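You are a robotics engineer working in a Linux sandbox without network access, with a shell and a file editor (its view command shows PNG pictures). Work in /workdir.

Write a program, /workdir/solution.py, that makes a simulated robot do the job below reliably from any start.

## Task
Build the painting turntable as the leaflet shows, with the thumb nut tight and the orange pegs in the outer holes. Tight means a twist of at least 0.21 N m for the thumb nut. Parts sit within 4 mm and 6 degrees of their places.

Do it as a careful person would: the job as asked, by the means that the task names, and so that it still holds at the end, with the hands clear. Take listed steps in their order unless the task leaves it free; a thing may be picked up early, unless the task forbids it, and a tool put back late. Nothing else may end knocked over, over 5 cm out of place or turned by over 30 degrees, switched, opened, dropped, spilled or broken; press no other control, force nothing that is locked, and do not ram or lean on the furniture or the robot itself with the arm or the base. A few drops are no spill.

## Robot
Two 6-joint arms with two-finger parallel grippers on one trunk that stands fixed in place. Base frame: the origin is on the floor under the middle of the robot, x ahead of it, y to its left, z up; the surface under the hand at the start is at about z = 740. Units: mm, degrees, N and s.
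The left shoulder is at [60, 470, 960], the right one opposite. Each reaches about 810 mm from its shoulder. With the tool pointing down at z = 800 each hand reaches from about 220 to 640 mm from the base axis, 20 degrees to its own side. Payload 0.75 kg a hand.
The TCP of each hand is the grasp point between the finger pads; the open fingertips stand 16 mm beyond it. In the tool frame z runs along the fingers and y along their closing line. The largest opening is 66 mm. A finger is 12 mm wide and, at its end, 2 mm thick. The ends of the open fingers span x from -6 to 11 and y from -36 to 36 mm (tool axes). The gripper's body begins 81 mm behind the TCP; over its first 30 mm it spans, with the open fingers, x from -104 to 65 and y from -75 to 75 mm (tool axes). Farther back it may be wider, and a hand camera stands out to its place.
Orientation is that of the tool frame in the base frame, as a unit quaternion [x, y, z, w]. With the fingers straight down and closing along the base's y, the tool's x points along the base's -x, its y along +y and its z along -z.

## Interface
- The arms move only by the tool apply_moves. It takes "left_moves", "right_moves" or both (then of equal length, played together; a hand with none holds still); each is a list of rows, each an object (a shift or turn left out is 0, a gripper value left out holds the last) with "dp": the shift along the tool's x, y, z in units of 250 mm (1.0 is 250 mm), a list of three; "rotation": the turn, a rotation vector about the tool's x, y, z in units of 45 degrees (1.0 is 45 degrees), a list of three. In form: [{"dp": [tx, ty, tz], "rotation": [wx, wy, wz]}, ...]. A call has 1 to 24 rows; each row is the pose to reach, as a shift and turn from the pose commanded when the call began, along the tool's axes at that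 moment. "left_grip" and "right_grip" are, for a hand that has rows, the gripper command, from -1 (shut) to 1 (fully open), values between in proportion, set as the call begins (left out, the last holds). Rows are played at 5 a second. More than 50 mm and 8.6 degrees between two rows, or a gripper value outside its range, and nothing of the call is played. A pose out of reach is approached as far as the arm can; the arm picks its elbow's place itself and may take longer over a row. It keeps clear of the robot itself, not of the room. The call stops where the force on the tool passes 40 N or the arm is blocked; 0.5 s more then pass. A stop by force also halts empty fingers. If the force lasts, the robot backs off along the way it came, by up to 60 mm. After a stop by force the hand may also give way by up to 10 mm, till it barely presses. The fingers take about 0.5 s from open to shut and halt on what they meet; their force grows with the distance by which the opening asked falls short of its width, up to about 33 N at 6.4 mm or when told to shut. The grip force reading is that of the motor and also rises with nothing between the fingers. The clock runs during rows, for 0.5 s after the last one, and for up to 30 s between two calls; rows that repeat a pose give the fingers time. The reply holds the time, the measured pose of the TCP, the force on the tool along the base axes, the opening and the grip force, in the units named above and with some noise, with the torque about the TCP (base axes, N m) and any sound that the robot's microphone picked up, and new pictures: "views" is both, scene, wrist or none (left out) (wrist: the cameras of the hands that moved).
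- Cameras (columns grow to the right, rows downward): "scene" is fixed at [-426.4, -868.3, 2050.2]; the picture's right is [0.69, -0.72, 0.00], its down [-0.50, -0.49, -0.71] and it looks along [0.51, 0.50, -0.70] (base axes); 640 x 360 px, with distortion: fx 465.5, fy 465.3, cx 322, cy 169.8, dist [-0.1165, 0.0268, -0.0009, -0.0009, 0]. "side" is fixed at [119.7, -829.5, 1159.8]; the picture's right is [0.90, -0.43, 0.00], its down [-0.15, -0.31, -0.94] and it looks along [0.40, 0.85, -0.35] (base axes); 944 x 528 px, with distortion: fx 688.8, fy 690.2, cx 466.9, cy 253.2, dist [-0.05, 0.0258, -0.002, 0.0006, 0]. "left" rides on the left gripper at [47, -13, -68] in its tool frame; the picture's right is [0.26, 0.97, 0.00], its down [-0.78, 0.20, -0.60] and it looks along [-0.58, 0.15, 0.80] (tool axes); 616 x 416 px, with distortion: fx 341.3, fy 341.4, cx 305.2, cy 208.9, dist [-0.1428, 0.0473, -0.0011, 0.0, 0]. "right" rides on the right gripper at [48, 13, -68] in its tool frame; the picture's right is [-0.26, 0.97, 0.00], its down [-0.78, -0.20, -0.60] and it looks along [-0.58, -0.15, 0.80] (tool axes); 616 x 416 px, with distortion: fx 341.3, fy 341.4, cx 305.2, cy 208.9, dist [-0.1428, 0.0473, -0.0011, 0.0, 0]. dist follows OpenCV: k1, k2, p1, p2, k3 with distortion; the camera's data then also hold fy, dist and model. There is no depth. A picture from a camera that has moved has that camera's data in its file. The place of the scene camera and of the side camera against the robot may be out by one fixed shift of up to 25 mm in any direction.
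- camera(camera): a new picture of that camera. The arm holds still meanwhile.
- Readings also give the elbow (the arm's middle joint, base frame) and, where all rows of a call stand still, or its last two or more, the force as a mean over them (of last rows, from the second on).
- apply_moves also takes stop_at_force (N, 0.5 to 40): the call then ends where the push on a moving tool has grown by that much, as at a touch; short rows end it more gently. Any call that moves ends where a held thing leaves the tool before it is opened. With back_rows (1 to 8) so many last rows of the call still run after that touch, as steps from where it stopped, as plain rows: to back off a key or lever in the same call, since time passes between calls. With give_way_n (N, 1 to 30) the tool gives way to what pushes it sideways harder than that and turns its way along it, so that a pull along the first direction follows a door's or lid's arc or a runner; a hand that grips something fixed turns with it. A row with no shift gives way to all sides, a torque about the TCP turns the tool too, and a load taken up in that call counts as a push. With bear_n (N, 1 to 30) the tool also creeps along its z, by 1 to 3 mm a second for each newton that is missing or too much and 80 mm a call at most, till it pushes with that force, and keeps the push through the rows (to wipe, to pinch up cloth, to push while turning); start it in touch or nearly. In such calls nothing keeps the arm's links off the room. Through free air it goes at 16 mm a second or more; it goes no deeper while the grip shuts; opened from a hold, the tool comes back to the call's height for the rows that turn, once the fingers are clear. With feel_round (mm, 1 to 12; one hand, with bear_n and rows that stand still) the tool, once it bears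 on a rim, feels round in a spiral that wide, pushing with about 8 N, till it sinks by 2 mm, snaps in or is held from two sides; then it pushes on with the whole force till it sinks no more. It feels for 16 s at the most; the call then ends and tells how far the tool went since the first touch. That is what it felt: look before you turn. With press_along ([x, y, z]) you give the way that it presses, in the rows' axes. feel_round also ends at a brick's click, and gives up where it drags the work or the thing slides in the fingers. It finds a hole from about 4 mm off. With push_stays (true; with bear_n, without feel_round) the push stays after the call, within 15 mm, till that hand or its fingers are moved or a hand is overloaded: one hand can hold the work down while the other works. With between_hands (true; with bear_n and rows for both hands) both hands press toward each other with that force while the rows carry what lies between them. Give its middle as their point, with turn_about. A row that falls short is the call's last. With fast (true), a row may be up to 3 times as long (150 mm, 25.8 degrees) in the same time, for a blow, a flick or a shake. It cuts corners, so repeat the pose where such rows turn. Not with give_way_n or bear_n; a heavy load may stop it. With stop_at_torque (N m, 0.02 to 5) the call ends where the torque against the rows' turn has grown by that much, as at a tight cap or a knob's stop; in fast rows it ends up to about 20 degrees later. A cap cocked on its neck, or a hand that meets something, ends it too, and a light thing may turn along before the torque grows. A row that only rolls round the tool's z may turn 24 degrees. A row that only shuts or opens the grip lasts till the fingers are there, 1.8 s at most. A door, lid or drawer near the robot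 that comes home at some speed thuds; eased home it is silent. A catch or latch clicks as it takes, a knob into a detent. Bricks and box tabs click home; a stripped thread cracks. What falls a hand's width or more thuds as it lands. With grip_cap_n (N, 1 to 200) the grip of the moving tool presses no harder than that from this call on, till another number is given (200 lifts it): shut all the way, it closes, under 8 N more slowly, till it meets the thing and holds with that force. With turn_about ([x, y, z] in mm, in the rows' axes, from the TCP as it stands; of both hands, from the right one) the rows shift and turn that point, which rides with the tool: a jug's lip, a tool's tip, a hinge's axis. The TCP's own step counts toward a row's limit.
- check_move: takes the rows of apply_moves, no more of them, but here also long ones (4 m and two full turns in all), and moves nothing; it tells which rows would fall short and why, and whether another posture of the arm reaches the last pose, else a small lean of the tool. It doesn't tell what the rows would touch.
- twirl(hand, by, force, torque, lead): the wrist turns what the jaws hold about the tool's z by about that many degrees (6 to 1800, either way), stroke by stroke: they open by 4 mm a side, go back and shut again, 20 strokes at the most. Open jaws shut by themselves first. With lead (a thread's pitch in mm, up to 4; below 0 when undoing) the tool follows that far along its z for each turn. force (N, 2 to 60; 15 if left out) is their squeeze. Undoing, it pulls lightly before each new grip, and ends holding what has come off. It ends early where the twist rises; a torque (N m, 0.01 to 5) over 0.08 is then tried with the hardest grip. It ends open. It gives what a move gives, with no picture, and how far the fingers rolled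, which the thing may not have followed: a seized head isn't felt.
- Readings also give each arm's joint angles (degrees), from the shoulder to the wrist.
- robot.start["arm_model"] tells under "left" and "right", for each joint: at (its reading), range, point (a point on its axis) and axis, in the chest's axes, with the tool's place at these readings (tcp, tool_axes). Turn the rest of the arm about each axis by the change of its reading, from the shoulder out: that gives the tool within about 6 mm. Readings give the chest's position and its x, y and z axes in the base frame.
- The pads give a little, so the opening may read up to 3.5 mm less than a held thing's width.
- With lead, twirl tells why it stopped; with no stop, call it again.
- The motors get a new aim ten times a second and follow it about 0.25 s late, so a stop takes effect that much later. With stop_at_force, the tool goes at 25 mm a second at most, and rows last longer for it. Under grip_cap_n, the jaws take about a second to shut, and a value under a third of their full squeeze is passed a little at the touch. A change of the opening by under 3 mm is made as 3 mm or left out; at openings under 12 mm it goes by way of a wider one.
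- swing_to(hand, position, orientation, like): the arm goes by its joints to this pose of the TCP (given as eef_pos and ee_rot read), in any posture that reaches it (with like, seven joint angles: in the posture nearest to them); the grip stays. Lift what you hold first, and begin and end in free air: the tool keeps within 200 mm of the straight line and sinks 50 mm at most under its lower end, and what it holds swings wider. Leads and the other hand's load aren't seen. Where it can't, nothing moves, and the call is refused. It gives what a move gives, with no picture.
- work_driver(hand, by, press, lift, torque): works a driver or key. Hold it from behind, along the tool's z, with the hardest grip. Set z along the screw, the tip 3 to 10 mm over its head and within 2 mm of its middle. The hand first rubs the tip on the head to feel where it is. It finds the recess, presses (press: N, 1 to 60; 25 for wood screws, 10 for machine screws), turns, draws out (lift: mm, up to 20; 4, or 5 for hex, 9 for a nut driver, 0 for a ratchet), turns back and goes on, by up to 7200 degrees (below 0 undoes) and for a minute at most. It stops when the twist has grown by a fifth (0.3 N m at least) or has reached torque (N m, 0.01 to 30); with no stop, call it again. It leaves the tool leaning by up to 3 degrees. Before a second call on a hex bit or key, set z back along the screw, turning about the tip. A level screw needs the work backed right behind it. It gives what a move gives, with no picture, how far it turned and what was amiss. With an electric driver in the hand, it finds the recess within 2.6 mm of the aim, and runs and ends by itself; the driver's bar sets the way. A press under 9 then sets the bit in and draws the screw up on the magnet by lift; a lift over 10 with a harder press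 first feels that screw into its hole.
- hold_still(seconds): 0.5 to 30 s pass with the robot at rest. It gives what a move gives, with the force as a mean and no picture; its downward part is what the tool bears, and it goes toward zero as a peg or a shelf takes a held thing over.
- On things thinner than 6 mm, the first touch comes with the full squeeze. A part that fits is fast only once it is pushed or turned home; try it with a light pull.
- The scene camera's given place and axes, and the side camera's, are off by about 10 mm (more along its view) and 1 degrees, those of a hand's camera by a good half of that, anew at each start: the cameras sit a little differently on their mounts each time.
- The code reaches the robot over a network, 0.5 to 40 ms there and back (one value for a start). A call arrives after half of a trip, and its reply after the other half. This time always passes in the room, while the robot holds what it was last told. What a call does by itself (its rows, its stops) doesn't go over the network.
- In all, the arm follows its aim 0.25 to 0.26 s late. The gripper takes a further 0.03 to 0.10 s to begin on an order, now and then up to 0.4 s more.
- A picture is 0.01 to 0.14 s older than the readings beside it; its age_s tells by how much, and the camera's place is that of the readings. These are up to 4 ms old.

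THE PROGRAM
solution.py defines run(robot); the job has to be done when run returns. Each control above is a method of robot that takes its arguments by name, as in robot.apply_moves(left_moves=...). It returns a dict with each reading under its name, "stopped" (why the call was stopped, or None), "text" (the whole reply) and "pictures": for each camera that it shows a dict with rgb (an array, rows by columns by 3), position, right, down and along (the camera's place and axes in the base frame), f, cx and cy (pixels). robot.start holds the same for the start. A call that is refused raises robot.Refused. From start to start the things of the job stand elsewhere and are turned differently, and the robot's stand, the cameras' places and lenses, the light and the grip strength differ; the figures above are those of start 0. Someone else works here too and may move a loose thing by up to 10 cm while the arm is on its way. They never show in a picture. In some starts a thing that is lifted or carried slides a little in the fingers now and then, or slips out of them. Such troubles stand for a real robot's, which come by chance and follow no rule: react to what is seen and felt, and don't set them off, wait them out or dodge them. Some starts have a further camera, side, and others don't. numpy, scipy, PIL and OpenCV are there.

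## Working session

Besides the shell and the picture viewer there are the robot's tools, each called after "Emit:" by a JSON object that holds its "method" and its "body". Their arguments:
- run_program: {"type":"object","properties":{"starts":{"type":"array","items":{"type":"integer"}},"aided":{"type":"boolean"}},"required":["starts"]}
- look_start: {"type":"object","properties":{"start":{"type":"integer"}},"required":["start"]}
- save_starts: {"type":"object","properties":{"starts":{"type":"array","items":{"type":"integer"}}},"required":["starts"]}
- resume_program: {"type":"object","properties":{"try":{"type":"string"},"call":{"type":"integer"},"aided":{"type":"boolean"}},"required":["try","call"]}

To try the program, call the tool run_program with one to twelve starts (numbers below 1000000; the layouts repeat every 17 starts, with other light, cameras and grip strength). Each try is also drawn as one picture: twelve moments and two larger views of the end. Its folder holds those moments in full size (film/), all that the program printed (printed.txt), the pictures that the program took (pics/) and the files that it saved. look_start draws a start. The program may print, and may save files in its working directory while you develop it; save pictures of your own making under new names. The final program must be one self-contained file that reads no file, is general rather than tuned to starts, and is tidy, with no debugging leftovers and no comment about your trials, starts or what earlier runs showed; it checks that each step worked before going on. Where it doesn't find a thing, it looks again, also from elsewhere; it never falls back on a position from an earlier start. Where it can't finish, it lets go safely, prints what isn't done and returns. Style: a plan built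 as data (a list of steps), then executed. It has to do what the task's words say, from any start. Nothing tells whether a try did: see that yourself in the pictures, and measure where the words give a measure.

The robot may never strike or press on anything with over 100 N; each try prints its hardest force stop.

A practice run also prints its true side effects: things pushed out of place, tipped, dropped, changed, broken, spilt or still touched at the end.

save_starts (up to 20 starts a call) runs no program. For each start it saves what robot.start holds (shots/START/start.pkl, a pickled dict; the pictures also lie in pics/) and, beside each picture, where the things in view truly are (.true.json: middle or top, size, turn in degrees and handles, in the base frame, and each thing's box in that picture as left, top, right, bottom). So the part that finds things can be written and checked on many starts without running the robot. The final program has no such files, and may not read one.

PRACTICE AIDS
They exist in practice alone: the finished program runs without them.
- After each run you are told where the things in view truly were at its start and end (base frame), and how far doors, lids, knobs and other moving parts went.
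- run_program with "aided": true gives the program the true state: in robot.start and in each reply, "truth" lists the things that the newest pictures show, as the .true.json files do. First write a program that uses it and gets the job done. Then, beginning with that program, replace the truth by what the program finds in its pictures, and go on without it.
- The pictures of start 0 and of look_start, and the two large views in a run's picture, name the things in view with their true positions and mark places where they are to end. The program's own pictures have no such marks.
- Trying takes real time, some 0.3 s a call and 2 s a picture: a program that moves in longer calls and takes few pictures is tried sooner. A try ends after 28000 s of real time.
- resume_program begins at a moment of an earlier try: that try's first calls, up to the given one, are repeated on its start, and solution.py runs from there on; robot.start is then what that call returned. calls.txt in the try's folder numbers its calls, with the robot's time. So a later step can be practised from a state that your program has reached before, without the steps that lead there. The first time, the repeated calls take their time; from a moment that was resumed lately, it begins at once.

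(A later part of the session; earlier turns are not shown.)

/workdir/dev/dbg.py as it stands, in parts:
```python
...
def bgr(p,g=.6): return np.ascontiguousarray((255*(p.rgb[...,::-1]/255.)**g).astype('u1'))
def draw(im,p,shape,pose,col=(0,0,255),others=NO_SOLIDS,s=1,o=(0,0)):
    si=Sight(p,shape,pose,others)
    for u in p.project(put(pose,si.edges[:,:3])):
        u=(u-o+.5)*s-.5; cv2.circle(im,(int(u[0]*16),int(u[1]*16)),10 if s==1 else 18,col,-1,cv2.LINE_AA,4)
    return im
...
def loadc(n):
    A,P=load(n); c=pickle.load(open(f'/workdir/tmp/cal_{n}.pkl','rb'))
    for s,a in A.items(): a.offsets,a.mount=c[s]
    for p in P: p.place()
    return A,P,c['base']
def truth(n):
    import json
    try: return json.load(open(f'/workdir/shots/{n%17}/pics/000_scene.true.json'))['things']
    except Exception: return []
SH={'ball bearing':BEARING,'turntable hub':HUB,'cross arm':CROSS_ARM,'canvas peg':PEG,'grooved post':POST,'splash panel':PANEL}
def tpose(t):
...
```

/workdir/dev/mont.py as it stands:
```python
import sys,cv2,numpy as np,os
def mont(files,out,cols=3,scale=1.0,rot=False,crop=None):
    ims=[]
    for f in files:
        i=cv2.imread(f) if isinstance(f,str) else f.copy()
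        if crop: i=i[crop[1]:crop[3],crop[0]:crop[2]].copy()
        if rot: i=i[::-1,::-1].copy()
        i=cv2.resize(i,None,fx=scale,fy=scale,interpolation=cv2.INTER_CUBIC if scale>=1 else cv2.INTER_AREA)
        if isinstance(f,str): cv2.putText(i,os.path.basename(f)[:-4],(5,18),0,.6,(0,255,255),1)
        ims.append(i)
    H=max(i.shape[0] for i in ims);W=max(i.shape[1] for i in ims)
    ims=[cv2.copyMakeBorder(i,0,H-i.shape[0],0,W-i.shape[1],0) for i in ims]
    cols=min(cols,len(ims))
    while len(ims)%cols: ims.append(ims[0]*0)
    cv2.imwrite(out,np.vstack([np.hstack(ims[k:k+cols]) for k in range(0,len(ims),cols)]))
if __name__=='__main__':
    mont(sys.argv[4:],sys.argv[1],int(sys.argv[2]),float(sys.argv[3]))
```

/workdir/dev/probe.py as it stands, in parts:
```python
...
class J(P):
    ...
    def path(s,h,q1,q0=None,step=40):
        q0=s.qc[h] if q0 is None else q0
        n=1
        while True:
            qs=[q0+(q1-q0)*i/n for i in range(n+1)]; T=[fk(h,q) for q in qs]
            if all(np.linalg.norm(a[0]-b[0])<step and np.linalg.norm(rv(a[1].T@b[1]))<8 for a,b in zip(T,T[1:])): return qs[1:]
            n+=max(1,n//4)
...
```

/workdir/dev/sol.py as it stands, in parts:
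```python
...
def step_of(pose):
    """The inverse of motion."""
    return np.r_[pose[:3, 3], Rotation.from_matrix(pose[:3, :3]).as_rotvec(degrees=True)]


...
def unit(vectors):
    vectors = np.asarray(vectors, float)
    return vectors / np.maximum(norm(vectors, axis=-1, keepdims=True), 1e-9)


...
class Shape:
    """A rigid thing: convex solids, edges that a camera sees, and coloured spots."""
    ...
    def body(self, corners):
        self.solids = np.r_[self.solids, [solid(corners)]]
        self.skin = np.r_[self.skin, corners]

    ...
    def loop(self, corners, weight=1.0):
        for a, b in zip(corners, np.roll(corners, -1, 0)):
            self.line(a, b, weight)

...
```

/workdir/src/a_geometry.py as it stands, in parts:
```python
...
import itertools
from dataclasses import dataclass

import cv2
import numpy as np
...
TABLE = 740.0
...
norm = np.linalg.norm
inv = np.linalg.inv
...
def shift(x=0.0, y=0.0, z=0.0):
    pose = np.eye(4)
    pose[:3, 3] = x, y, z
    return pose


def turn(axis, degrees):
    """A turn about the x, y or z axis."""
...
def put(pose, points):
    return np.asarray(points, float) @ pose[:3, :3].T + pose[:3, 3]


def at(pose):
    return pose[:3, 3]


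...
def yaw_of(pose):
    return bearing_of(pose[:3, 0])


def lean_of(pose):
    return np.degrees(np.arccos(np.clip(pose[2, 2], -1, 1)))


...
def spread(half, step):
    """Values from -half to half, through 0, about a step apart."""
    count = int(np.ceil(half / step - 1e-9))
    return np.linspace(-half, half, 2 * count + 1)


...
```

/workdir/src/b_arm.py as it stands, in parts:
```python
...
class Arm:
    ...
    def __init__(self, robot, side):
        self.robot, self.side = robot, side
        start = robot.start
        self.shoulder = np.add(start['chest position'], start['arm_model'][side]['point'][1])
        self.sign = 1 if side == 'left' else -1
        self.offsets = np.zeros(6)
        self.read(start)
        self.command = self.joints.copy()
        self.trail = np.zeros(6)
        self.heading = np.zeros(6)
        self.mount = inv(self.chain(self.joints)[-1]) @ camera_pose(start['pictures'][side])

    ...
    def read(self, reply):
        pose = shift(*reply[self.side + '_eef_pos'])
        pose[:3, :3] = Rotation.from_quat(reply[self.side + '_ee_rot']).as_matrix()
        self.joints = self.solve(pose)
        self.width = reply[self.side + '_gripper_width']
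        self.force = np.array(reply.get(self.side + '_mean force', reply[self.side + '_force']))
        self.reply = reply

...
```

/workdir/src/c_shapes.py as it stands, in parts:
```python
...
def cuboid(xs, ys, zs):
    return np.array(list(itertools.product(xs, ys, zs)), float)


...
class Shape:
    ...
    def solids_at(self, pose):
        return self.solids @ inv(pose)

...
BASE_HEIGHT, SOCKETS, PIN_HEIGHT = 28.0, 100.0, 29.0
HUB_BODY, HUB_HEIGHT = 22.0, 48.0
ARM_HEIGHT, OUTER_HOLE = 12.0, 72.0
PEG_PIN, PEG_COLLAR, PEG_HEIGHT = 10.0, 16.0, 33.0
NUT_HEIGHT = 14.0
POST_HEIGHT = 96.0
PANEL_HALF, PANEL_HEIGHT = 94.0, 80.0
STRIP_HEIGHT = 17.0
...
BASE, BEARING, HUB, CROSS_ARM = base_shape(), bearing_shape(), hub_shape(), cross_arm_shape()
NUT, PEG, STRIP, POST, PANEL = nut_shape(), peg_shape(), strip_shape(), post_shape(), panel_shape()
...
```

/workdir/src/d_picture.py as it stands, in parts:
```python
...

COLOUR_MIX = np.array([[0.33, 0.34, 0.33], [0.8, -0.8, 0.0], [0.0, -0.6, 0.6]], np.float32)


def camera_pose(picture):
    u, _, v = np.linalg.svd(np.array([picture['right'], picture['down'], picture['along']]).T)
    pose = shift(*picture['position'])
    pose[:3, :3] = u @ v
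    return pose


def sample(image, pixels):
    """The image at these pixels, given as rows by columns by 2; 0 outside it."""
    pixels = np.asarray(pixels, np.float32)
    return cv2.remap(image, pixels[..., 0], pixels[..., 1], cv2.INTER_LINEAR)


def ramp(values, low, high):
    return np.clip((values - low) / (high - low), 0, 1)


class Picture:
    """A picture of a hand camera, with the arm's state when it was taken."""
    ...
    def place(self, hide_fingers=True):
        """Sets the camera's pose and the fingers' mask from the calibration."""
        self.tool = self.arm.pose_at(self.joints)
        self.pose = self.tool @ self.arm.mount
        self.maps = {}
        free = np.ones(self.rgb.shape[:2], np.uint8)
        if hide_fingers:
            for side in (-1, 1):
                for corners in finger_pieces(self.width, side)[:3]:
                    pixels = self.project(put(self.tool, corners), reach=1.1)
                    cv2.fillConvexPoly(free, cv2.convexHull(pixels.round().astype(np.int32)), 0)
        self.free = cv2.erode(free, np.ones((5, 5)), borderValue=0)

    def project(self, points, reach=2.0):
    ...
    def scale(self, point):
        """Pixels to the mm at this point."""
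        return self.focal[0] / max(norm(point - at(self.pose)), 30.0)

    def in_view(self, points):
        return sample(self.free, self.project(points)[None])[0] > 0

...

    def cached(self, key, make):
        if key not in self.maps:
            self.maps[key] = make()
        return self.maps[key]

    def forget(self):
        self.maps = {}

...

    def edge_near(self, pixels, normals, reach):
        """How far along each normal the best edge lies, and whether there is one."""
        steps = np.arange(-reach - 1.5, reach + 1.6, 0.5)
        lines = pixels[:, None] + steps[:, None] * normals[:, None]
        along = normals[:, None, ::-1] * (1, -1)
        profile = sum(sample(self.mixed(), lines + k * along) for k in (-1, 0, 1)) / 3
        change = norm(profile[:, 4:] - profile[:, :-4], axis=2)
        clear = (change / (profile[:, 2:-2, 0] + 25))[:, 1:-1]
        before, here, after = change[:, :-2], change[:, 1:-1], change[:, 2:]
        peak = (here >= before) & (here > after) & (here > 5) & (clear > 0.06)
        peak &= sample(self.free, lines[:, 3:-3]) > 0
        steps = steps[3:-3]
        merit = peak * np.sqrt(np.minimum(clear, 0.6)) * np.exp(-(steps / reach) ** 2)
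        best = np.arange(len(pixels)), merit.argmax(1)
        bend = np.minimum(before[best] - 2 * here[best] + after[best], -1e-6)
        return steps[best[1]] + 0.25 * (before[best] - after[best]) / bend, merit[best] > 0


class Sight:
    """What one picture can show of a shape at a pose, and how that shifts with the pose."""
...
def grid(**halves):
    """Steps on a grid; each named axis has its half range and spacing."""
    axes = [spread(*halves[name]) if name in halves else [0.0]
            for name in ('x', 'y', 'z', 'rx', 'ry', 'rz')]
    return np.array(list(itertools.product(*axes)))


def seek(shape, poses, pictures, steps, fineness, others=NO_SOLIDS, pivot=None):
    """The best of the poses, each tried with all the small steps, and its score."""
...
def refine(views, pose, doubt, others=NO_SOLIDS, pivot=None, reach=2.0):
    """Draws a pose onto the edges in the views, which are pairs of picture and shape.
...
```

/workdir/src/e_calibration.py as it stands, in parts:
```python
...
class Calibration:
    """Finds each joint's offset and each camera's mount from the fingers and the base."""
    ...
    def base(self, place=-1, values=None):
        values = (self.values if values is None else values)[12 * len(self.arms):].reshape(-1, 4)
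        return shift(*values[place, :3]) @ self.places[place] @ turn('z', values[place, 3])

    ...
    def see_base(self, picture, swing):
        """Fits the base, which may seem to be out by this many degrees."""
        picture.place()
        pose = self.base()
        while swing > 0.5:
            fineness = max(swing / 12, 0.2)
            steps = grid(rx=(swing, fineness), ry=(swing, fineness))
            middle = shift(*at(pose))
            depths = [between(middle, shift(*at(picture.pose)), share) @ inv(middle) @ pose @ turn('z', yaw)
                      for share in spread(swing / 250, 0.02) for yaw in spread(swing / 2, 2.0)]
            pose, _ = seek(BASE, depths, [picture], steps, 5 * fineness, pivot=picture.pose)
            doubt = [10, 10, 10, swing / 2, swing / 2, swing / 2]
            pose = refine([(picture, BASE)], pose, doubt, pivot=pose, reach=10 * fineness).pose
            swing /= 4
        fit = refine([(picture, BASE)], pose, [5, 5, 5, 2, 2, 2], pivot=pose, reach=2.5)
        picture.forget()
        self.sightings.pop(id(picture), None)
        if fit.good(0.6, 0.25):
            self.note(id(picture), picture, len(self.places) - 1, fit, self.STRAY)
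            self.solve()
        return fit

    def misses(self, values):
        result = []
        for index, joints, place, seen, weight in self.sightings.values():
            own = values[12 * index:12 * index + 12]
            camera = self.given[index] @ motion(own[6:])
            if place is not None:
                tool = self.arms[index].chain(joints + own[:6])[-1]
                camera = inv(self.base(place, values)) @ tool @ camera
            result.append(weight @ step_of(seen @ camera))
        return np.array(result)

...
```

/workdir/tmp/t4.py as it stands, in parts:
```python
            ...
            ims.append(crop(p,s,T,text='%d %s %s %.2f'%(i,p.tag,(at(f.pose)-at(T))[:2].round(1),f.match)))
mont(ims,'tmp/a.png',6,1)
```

```bash
cd /workdir && python3 - <<'EOF'
import re
s=open('src/d_picture.py').read()
a=s.index("    def cached(self, key, make):"); b=s.index("    def edge_near(")
s=s[:a]+'''    @lru_cache(6)
    def mixed(self):
        return cv2.GaussianBlur(self.rgb.astype(np.float32) @ COLOUR_MIX.T, (0, 0), 0.6)

    @lru_cache(16)
    def grain(self, blur):
        """How clear an edge is at each pixel, times (cos, sin) of twice its direction."""
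        if blur:
            return cv2.GaussianBlur(self.grain(0), (0, 0), blur) * np.float32(0.8 + 0.4 * blur)
        level = 8 * (self.mixed()[..., :1] + 25)
        gx, gy = cv2.Sobel(self.mixed(), -1, 1, 0) / level, cv2.Sobel(self.mixed(), -1, 0, 1) / level
        total = np.ones(3, np.float32)
        xx, yy, xy = (gx * gx) @ total, (gy * gy) @ total, (gx * gy) @ total
        return np.dstack([xx - yy, 2 * xy]) * (self.free / (xx + yy + 0.05 ** 2))[..., None]

    @lru_cache(24)
    def colour(self, name):
        """How well each pixel has the named colour, from 0 to 1."""
        smooth = cv2.GaussianBlur(self.rgb, (0, 0), 0.8)
        red, green, blue = cv2.split(smooth / self.arm.white.astype(np.float32) + 0.02)
        measures = np.log(red / green), np.log(blue / green), np.maximum(np.maximum(red, green), blue)
        share = self.free.astype(np.float32)
        for values, (low, high), soft in zip(measures, COLOURS[name], (0.08, 0.08, 0.1)):
            share *= np.clip(0.5 + np.minimum(values - low, high - values) / soft, 0, 1)
        if name == 'grey':
            share[smooth.min(2) > 235] = 1
        return share

'''+s[b:]
s=s.replace('''        self.maps = {}
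        free =''','''        Picture.grain.cache_clear()
        free =''')
s=s.replace('''def ramp(values, low, high):
    return np.clip((values - low) / (high - low), 0, 1)


''','')
s=s.replace('''np.float32)


def camera_pose''','''np.float32)

# The ranges of log(red / green), log(blue / green) and brightness, against the base's white.
COLOURS = {
    'red': ((0.6, 9), (-0.45, 0.3), (0.2, 9)),
    'orange': ((0.5, 9), (-9, -0.4), (0.15, 9)),
    'wood': ((0.05, 0.58), (-9, -0.17), (0.2, 9)),
    'grey': ((-0.1, 0.12), (-0.08, 0.2), (0.2, 9)),
    'black': ((-0.16, 0.3), (-0.3, 0.4), (-1, 0.33)),
    'blue': ((-9, -0.05), (0.18, 9), (0.0, 9)),
}


def camera_pose''')
open('src/d_picture.py','w').write(s)
s=open('src/a_geometry.py').read()
s=s.replace("from dataclasses import dataclass\n","from dataclasses import dataclass\nfrom functools import lru_cache\n")
open('src/a_geometry.py','w').write(s)
s=open('src/b_arm.py').read()
s=s.replace("        self.offsets = np.zeros(6)\n","        self.offsets = np.zeros(6)\n        self.white = np.full(3, 190.0)\n")
open('src/b_arm.py','w').write(s)
s=open('src/e_calibration.py').read()
s=s.replace("        picture.forget()\n","")
s=s.replace('''    def misses(self, values):''','''    def see_white(self, pictures):
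        points = put(self.base(), cuboid(spread(75, 30), spread(75, 30), [0]))
        colours = [sample(picture.rgb, picture.project(points[picture.in_view(points)])[None])[0]
                   for picture in pictures if picture.in_view(points).any()]
        colours = np.vstack(colours).astype(float)
        colours = colours[colours.max(1) <= np.percentile(colours.max(1), 40)]
        pictures[0].arm.white = colours.mean(0) * 1.05

    def misses(self, values):''')
open('src/e_calibration.py','w').write(s)
s=open('src/c_shapes.py').read()
s=s.replace("HUB_BODY, HUB_HEIGHT = 22.0, 48.0","HUB_BODY, HUB_HEIGHT = 26.0, 48.0")
open('src/c_shapes.py','w').write(s)
EOF
cat > src/f_finding.py <<'EOF'


# ---------------------------------------------------------------- finding things

@dataclass(eq=False)
class Kind:
    name: str
    shape: Shape
    count: int
    side: str          # the arm on whose side these things lie
    top: float         # the height at which its colour shows from above
    patch: tuple       # the length and width of that patch
    stances: list      # the ways in which it may rest on the table under the patch


@dataclass(eq=False)
class Thing:
    kind: Kind
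    pose: np.ndarray
    fitted: bool = False

    def solids(self):
        return self.kind.shape.solids_at(self.pose)


def turns(period, step):
    return [turn('z', angle) for angle in np.arange(0, period, step)]


AS_IS = [np.eye(4)]
FLIPPED = shift(z=ARM_HEIGHT) @ turn('x', 180)
PEG_LYING = shift(z=8.9) @ turn('y', 98.5) @ shift(z=-PEG_HEIGHT / 2)

STRIPS = Kind('peg strip', STRIP, 1, 'right', STRIP_HEIGHT, (190, 40), AS_IS)
CROSS_ARMS = Kind('cross arm', CROSS_ARM, 2, 'right', ARM_HEIGHT, (170, 22), AS_IS + [FLIPPED])
HUBS = Kind('hub', HUB, 1, 'right', HUB_BODY, (58, 58), turns(90, 10))
BEARINGS = Kind('bearing', BEARING, 1, 'right', 9, (25, 25), AS_IS)
NUTS = Kind('thumb nut', NUT, 1, 'right', NUT_HEIGHT, (30, 30), AS_IS)
PEGS = Kind('peg', PEG, 4, 'right', 20, (18, 18),
            AS_IS + [shift(z=7)] + [yaw @ PEG_LYING for yaw in turns(360, 20)])
PANELS = Kind('panel', PANEL, 4, 'left', 8 + PANEL_HEIGHT, (188, 5), [shift(z=8)])
POSTS = Kind('post', POST, 4, 'left', POST_HEIGHT, (20, 20), turns(90, 10))
KINDS = STRIPS, CROSS_ARMS, HUBS, BEARINGS, NUTS, PEGS, PANELS, POSTS

CELL = 2.0
AREAS = {'right': ((210, 830), (-540, 170)), 'left': ((210, 850), (90, 540))}


def patch_filter(patch, yaw):
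    """Answers to a patch of this size and turn that stands out from its surroundings."""
    offsets = np.arange(-(patch[0] // 4) - 6, patch[0] // 4 + 7) * CELL
    x, y, _ = np.abs(put(turn('z', -yaw), cuboid(offsets, offsets, [0]))).T
    outside = np.hypot(x, y) - patch[0] / 2
    if patch[0] != patch[1]:
        outside = np.maximum(x - patch[0] / 2, y - patch[1] / 2)
    inner, rim = outside <= 0, (outside > 2) & (outside < 10)
    return np.float32(inner / inner.sum() - rim / rim.sum()).reshape(len(offsets), -1)


def candidates(kind, pictures, count):
    """The likeliest places of a kind, from its colour as seen from above."""
    xs, ys = [np.arange(*span, CELL) for span in AREAS[kind.side]]
    points = np.dstack(np.meshgrid(xs, ys, [TABLE + kind.top], indexing='ij')).astype(np.float32)
    total, weight = 0.0, 0.05
    for picture in pictures:
        pixels = picture.project(points)
        sharpness = (300 / norm(points - at(picture.pose), axis=2)) ** 4
        total = total + sharpness * sample(picture.colour(kind.shape.colour), pixels)
        weight = weight + sharpness * sample(picture.free, pixels)
    plan = np.float32(total / weight)
    yaws = [0] if kind.patch[0] == kind.patch[1] else np.arange(0, 180, min(4, kind.patch[1] / 3))
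    best, best_yaw = np.full(plan.shape, -1.0), np.zeros(plan.shape)
    for yaw in yaws:
        answer = cv2.filter2D(plan, -1, patch_filter(kind.patch, yaw))
        best_yaw[answer > best] = yaw
        best = np.maximum(best, answer)
    for _ in range(count):
        cell = np.unravel_index(best.argmax(), best.shape)
        if best[cell] < 0.12:
            return
        place = shift(*points[cell][:2], TABLE) @ turn('z', best_yaw[cell])
        local = np.abs(put(inv(place), points))
        best[(local[..., 0] < kind.patch[0] / 2 + 8) & (local[..., 1] < kind.patch[1] / 2 + 8)] = -1
        yield place


def best_views(shape, pose, pictures, others, count=4):
    def worth(picture):
        sight = Sight(picture, shape, pose, others)
        return sight.weights.sum() / max(sight.whole, 1) * picture.scale(at(pose))
    return sorted(pictures, key=worth, reverse=True)[:count]


RESTING = [3, 3, 1, 0.01, 0.01, 5]


def examine(kind, stances, pictures, others, half):
    """The best fit of a resting thing within half mm of one of the stances."""
    pictures = best_views(kind.shape, stances[0], pictures, others)
    swing = (4, 1.0) if kind.patch[0] != kind.patch[1] else (0, 1)
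    steps = grid(x=(half, 2.0), y=(half, 2.0), rz=swing)
    pose, _ = seek(kind.shape, stances, pictures, steps, 2.0, others)
    pose, _ = seek(kind.shape, [pose], pictures, grid(x=(3, 1.0), y=(3, 1.0), rz=(6, 1.0)), 1.0, others)
    return refine([(picture, kind.shape) for picture in pictures], pose, RESTING, others, reach=1.5)
EOF
python3 build.py
python3 - <<'EOF'
s=open('/workdir/dev/dbg.py').read()
s=s.replace("    for p in P: p.place()\n    return A,P,c['base']","    for p in P: p.place()\n    C=Calibration(list(A.values())); C.base=lambda: c['base']\n    for a in A.values(): C.see_white([p for p in P if p.arm is a and p.tag=='cal'])\n    return A,P,c['base']")
open('/workdir/dev/dbg.py','w').write(s)
EOF
cat > tmp/t7.py <<'EOF'
import sys; sys.path.insert(0,'/workdir/dev')
from dbg import *
for n in map(int,sys.argv[1:]):
    A,P,B=loadc(n); t0=time.time(); solids=[BASE.solids_at(B)]; print('start',n)
    for k in KINDS:
        L=[p for p in P if p.arm.side==k.side and p.tag=='survey']; t1=time.time(); o=''
        for c in candidates(k,L,k.count+2):
            f=examine(k,[c@s for s in k.stances],L,np.vstack(solids),8)
            o+=' (%d,%d,%d y%d l%d m%.2f s%.1f t%.2f)'%(*at(f.pose),yaw_of(f.pose),lean_of(f.pose),f.match,f.seen,f.tint)
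        print(' ',k.name,'%.1fs'%(time.time()-t1),o)
EOF
python3 tmp/t7.py 21 26 31
```

```text
start 21
  peg strip 2.8s  (547,-408,740 y176 l0 m0.78 s0.9 t0.94) (493,-206,741 y1 l0 m0.26 s1.0 t0.42) (559,-288,735 y169 l0 m0.42 s1.0 t0.49)
  cross arm 3.0s  (570,-281,752 y169 l179 m0.92 s1.0 t0.99) (484,-214,739 y1 l0 m0.91 s1.0 t1.00) (485,162,752 y0 l179 m0.43 s1.0 t0.53) (543,-397,754 y175 l179 m0.27 s1.0 t0.99)
  hub 2.3s  (608,-496,739 y52 l0 m0.80 s1.0 t1.00) (763,-34,739 y21 l0 m0.29 s0.9 t0.96) (468,-75,740 y13 l0 m0.31 s0.6 t1.00)
  bearing 0.6s  (288,-123,738 y-2 l0 m0.88 s1.0 t0.84)
  thumb nut 0.8s  (609,-170,741 y-1 l0 m0.84 s1.0 t0.69) (820,-171,740 y0 l0 m0.27 s1.0 t0.32) (804,-176,740 y4 l0 m0.37 s1.0 t0.26)
  peg 2.7s  (753,-334,739 y0 l0 m0.82 s1.0 t0.83) (699,-227,739 y1 l0 m0.79 s1.0 t0.72) (428,-379,739 y-3 l0 m0.80 s1.0 t0.60) (567,-355,750 y-93 l98 m0.85 s1.0 t0.59)
  panel 4.6s  (493,282,746 y0 l0 m0.96 s1.0 t0.56) (493,246,746 y0 l0 m0.88 s1.0 t0.55) (492,174,745 y0 l0 m0.86 s0.8 t0.72) (493,212,748 y0 l0 m0.63 s0.8 t0.90) (596,246,746 y0 l0 m0.33 s0.8 t0.27) (403,246,746 y0 l0 m0.41 s1.0 t0.35)
  post 1.9s  (450,333,738 y0 l0 m0.80 s1.0 t1.00) (703,332,739 y21 l0 m0.91 s1.0 t1.00) (549,429,740 y54 l0 m0.87 s1.0 t0.96) (477,395,738 y11 l0 m0.90 s1.0 t0.70) (569,163,739 y63 l0 m0.27 s1.0 t0.57) (450,140,740 y0 l0 m0.23 s1.0 t1.00)
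start 26
  peg strip 2.6s  (564,-435,739 y0 l0 m0.77 s1.0 t0.99) (624,-213,741 y34 l0 m0.20 s1.0 t0.35) (529,-316,740 y4 l0 m0.28 s1.0 t0.48)
  cross arm 2.9s  (540,-307,750 y4 l179 m0.89 s1.0 t1.00) (611,-212,739 y34 l0 m0.91 s1.0 t1.00) (568,-449,748 y0 l179 m0.39 s1.0 t0.89) (822,-184,752 y0 l179 m0.34 s1.0 t0.56)
  hub 1.8s  (329,-83,739 y17 l0 m0.87 s1.0 t0.98) (762,-56,739 y12 l0 m0.33 s0.8 t0.83) (763,-164,739 y-7 l0 m0.25 s1.0 t0.86)
  bearing 0.6s  (307,-165,739 y0 l0 m0.93 s1.0 t0.95)
  thumb nut 0.7s  (749,-276,741 y1 l0 m0.87 s1.0 t0.92) (770,-183,739 y2 l0 m0.27 s1.0 t0.29) (641,-83,740 y-6 l0 m0.00 s0.0 t0.00)
  peg 3.6s  (732,-231,738 y-1 l0 m0.82 s1.0 t0.84) (377,-348,738 y1 l0 m0.82 s1.0 t0.61) (633,-399,749 y-91 l98 m0.73 s1.0 t0.68) (527,-360,739 y1 l0 m0.40 s1.0 t0.69) (527,-357,740 y-2 l0 m0.38 s1.0 t0.61) (543,-309,739 y-4 l0 m0.27 s1.0 t0.09)
  panel 2.9s  (466,249,746 y2 l0 m0.97 s0.9 t0.52) (468,213,746 y2 l0 m0.82 s0.9 t0.64) (469,177,746 y2 l0 m0.86 s0.9 t0.60) (465,285,746 y2 l0 m0.95 s1.0 t0.59) (563,253,746 y2 l0 m0.38 s0.7 t0.33) (558,289,746 y2 l0 m0.42 s1.0 t0.29)
  post 2.2s  (587,184,740 y39 l0 m0.13 s0.9 t0.89) (614,315,738 y68 l0 m0.94 s1.0 t1.00) (419,382,738 y22 l0 m0.95 s1.0 t0.97) (697,269,737 y33 l0 m0.96 s1.0 t1.00) (669,424,737 y-2 l0 m0.92 s1.0 t0.71) (446,133,740 y0 l0 m0.41 s1.0 t0.99)
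start 31
  peg strip 2.4s  (564,-442,739 y-1 l0 m0.77 s1.0 t0.85) (827,-161,739 y0 l0 m0.23 s1.0 t0.74) (504,-336,739 y179 l0 m0.24 s1.0 t0.50)
  cross arm 2.5s  (511,-328,749 y0 l179 m0.92 s1.0 t0.99) (489,-255,737 y5 l0 m0.97 s1.0 t0.98) (830,-168,750 y-2 l179 m0.34 s1.0 t0.89) (571,-433,752 y-1 l179 m0.34 s1.0 t0.90)
  hub 1.5s  (423,-406,738 y82 l0 m0.81 s1.0 t1.00) (749,-19,740 y73 l0 m0.32 s0.9 t0.58) (468,105,740 y3 l0 m0.16 s0.5 t1.00)
  bearing 0.5s  (373,-103,737 y-1 l0 m0.83 s1.0 t0.98)
  thumb nut 0.6s  (631,-159,739 y0 l0 m0.74 s1.0 t0.82) (727,-161,740 y-1 l0 m0.38 s1.0 t0.18)
  peg 3.7s  (542,-442,746 y1 l0 m0.77 s1.0 t0.61) (640,-375,739 y-4 l0 m0.63 s1.0 t0.58) (371,-207,737 y-5 l0 m0.81 s1.0 t0.45) (679,-304,740 y1 l0 m0.56 s1.0 t0.51) (557,-347,751 y-81 l98 m0.36 s1.0 t0.16)
  panel 3.7s  (538,241,747 y8 l0 m0.83 s0.8 t0.43) (533,277,746 y8 l0 m0.92 s1.0 t0.36) (527,312,747 y8 l0 m0.86 s1.0 t0.46) (544,206,747 y8 l0 m0.72 s0.6 t0.59) (635,255,747 y5 l0 m0.31 s1.0 t0.32) (445,264,747 y8 l0 m0.44 s1.0 t0.21)
  post 1.4s  (374,349,739 y10 l0 m0.85 s1.0 t1.00) (791,345,739 y32 l0 m0.94 s1.0 t1.00) (520,368,738 y-5 l0 m0.82 s1.0 t1.00) (597,397,738 y2 l0 m0.92 s1.0 t1.00) (448,128,740 y1 l0 m0.31 s1.0 t0.98) (826,114,739 y54 l0 m0.19 s0.9 t1.00)
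```

```bash
cd /workdir && cat >> dev/dbg.py <<'EOF'
def ortho(P,z,xr=(150,900),yr=(-560,540),c=1.5):
    xs,ys=np.arange(xr[1],xr[0],-c),np.arange(yr[1],yr[0],-c)
    pts=np.dstack(np.meshgrid(xs,ys,[z],indexing='ij')).astype('f4'); tot=0; W=1e-9
    for p in P:
        u=p.project(pts); d=pts-at(p.pose); w=(-unit(d)[...,2])**24*sample(p.free,u)
        tot=tot+w[...,None]*sample(bgr(p),u); W=W+w
    im=np.ascontiguousarray((tot/W[...,None]).astype('u1'))
    for x in range(0,1000,100):
        for y in range(-600,600,100): cv2.drawMarker(im,(int((yr[1]-y)/c),int((xr[1]-x)/c)),(0,255,255),0,7 if y else 13)
    return im
EOF
cat > tmp/t8.py <<'EOF'
import sys; sys.path.insert(0,'/workdir/dev')
from dbg import *
ims=[]
for n in (17,18,19,20,21,22,23,24,25,26,27,28):
    A,P,B=loadc(n); im=ortho([p for p in P if p.tag=='survey'],741,c=1.8); cv2.putText(im,str(n),(5,20),0,.7,(0,255,255),2); ims.append(im)
mont(ims,'tmp/a.png',3,1)
EOF
python3 tmp/t8.py
```

```text
(no output)
```

View /workdir/tmp/a.png

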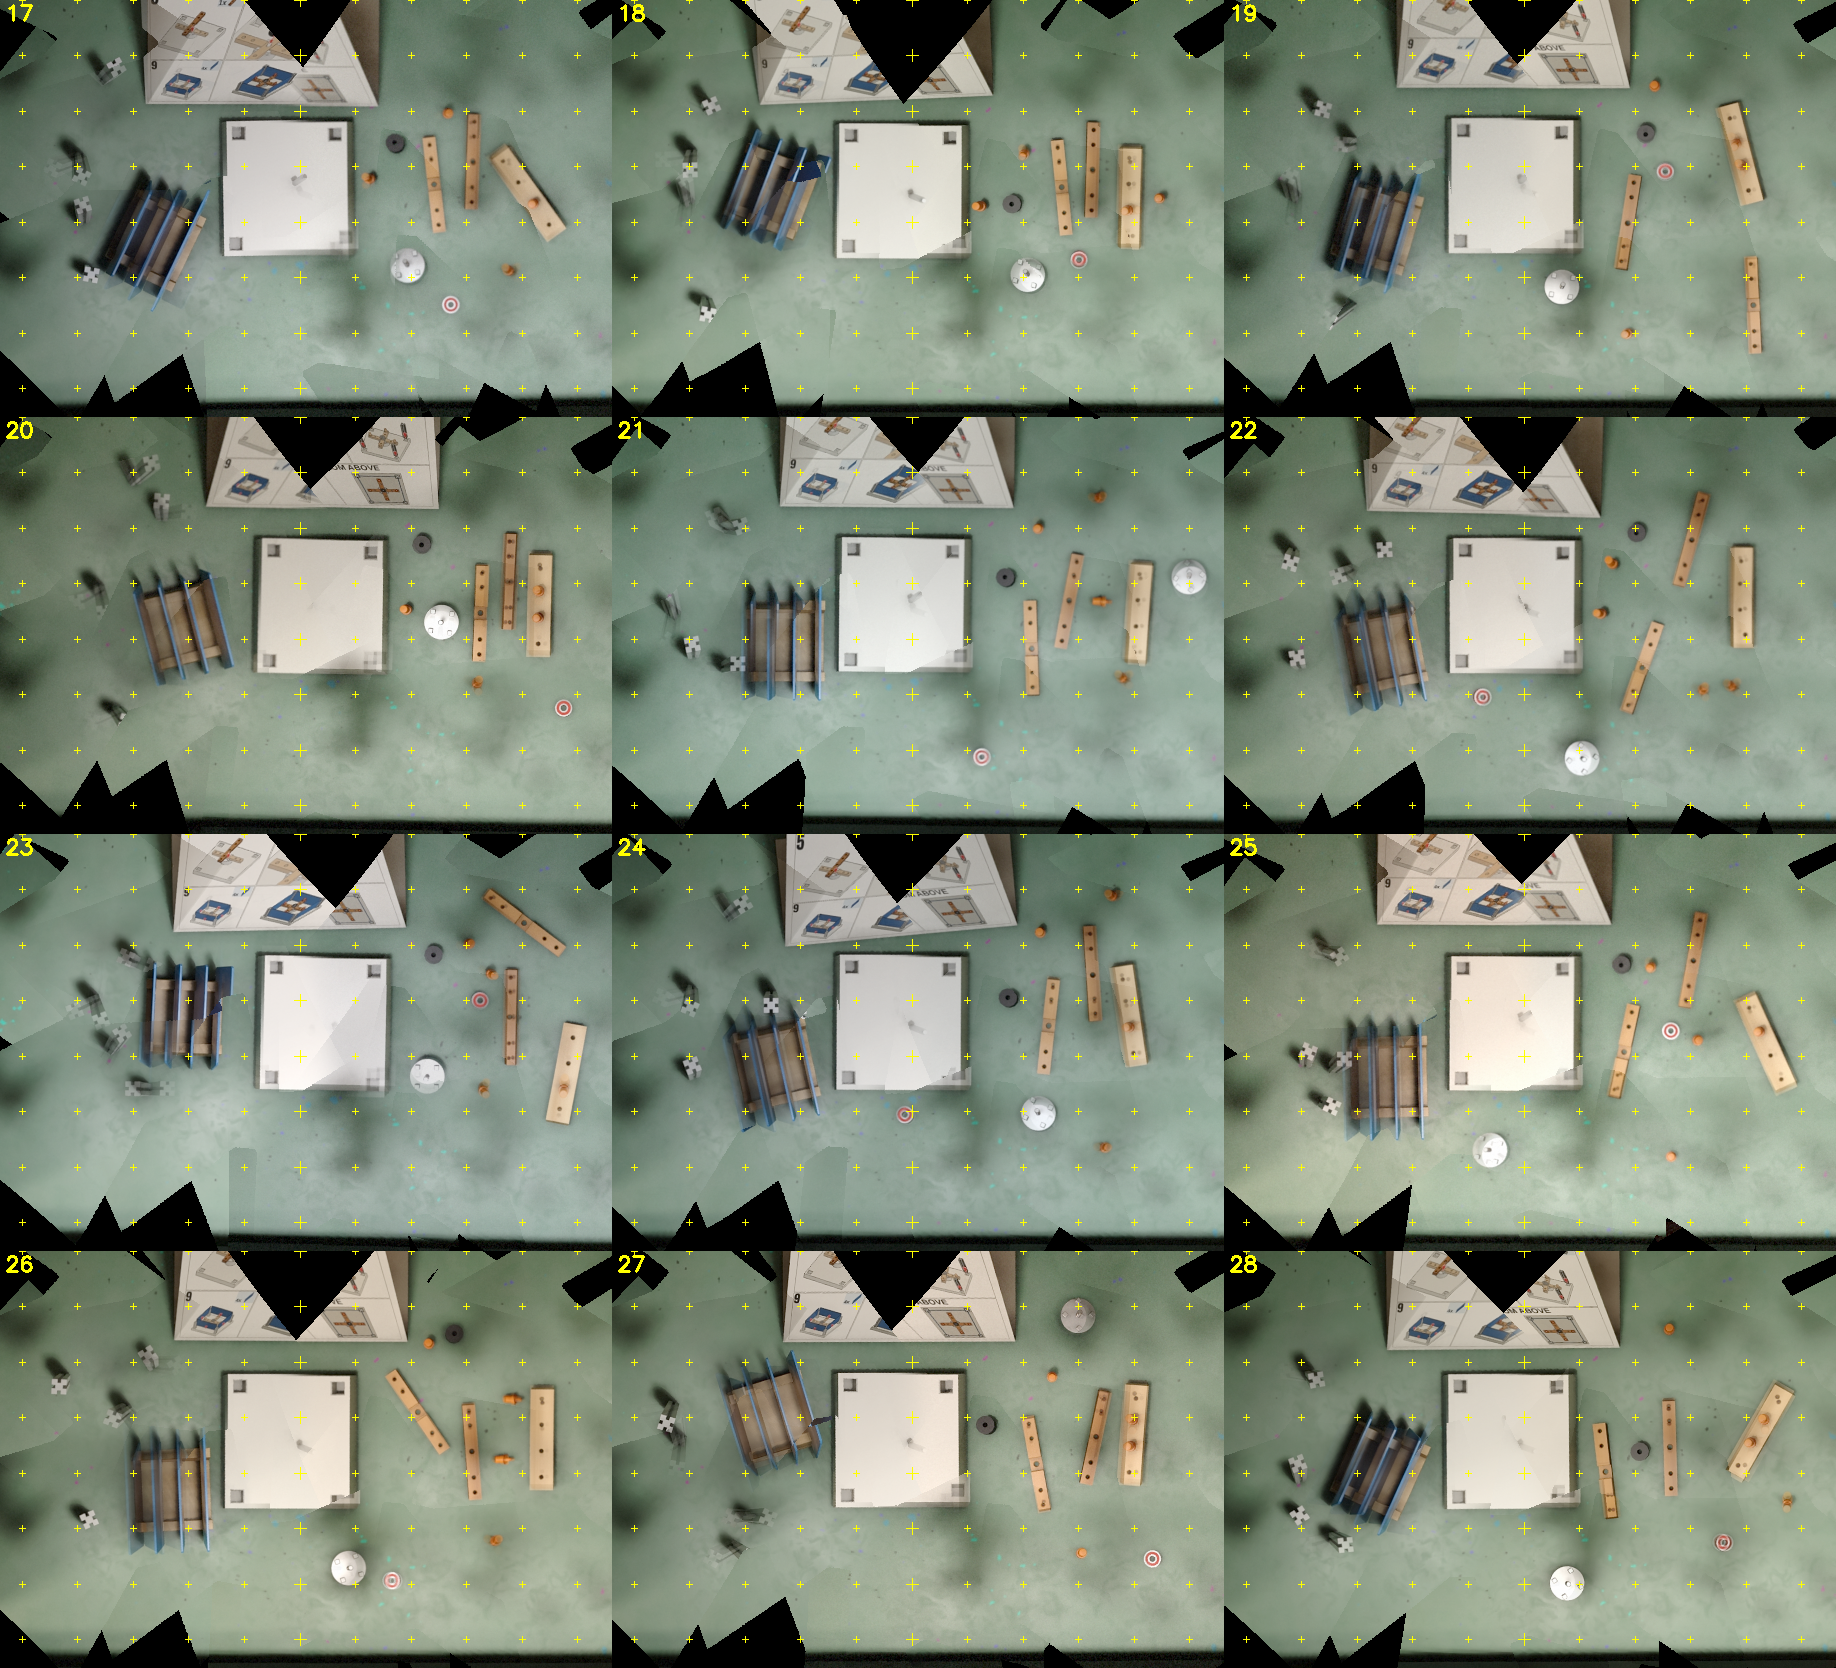

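```bash
cd /workdir && cat > tmp/t9.py <<'EOF'
import sys; sys.path.insert(0,'/workdir/dev')
from dbg import *
def leaf(lean):
    s=Shape(spacing=8.0); top=297*np.array([np.sin(np.radians(lean)),0,np.cos(np.radians(lean))])
    c=np.array([[0,-210,0],[0,210,0.]]); s.loop(np.r_[c,c[::-1]+top]); s.body(np.r_[c,c+top,c+top*[1,0,0]]); return s
ims=[]
for n in (17,21,24):
    A,P,B=loadc(n); L=[p for p in P if p.tag=='cal' and p.in_view(np.array([[730,0,760.]]))[0]][:8]
    best=[]
    for lean in (25,30,35,40,45):
        s=leaf(lean); T=shift(725,at(B)[1],741); oth=BASE.solids_at(B)
        T,sc=seek(s,[T@shift(y=y) for y in (-50,0,50)],L,grid(x=(30,4),y=(28,4),rz=(6,1.5)),4,oth)
        f=refine([(p,s) for p in L],T,[5,5,3,.01,5,3],oth,reach=5); print(n,lean,'%.2f %.2f'%(sc,f.match),step_of(f.pose)); best.append((f.match,lean,f.pose))
    m,lean,T=max(best,key=lambda b:b[0]); ims+=[draw(bgr(p),p,leaf(lean),T) for p in L[:3]]
for n in (21,):
    A,P,B=loadc(n); ims+=[cv2.resize(bgr(p,.45)[50:258,150:458],(616,416)) for p in (P[18],P[19],P[26])]
mont(ims,'tmp/a.png',3,1)
EOF
python3 tmp/t9.py
```

```text
17 25 0.61 0.96 [710.59  69.31 745.14  -0.05   3.77  -0.47]
17 30 0.59 0.85 [709.96  68.64 745.02   0.     0.19   0.04]
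17 35 0.49 0.47 [711.14  70.   741.67  -0.    -0.18   1.07]
17 40 0.42 0.50 [710.74  84.22 744.49   0.     1.26  -0.22]
17 45 0.38 0.48 [710.78  84.47 744.47   0.     1.46  -0.23]
21 25 0.64 0.91 [737.54  26.45 745.57  -0.06   4.86  -0.37]
21 30 0.69 0.92 [737.64  26.39 745.45  -0.    -0.11  -0.31]
21 35 0.58 0.73 [737.62  32.99 745.48   0.02   1.32  -0.26]
21 40 0.55 0.70 [737.51  32.92 745.61   0.02   1.41  -0.25]
21 45 0.49 0.44 [737.44  35.8  740.46   0.    -0.18  -0.05]
24 25 0.60 0.92 [716.18  18.53 745.95   0.18   4.72   5.48]
24 30 0.59 0.84 [715.84  19.73 746.09   0.05   1.31   5.32]
24 35 0.50 0.72 [715.51  23.91 746.12   0.09   1.65   5.3 ]
24 40 0.48 0.67 [715.21  27.6  746.05   0.04   0.7    5.22]
24 45 0.44 0.63 [715.31  26.34 746.1    0.04   0.78   5.22]
```

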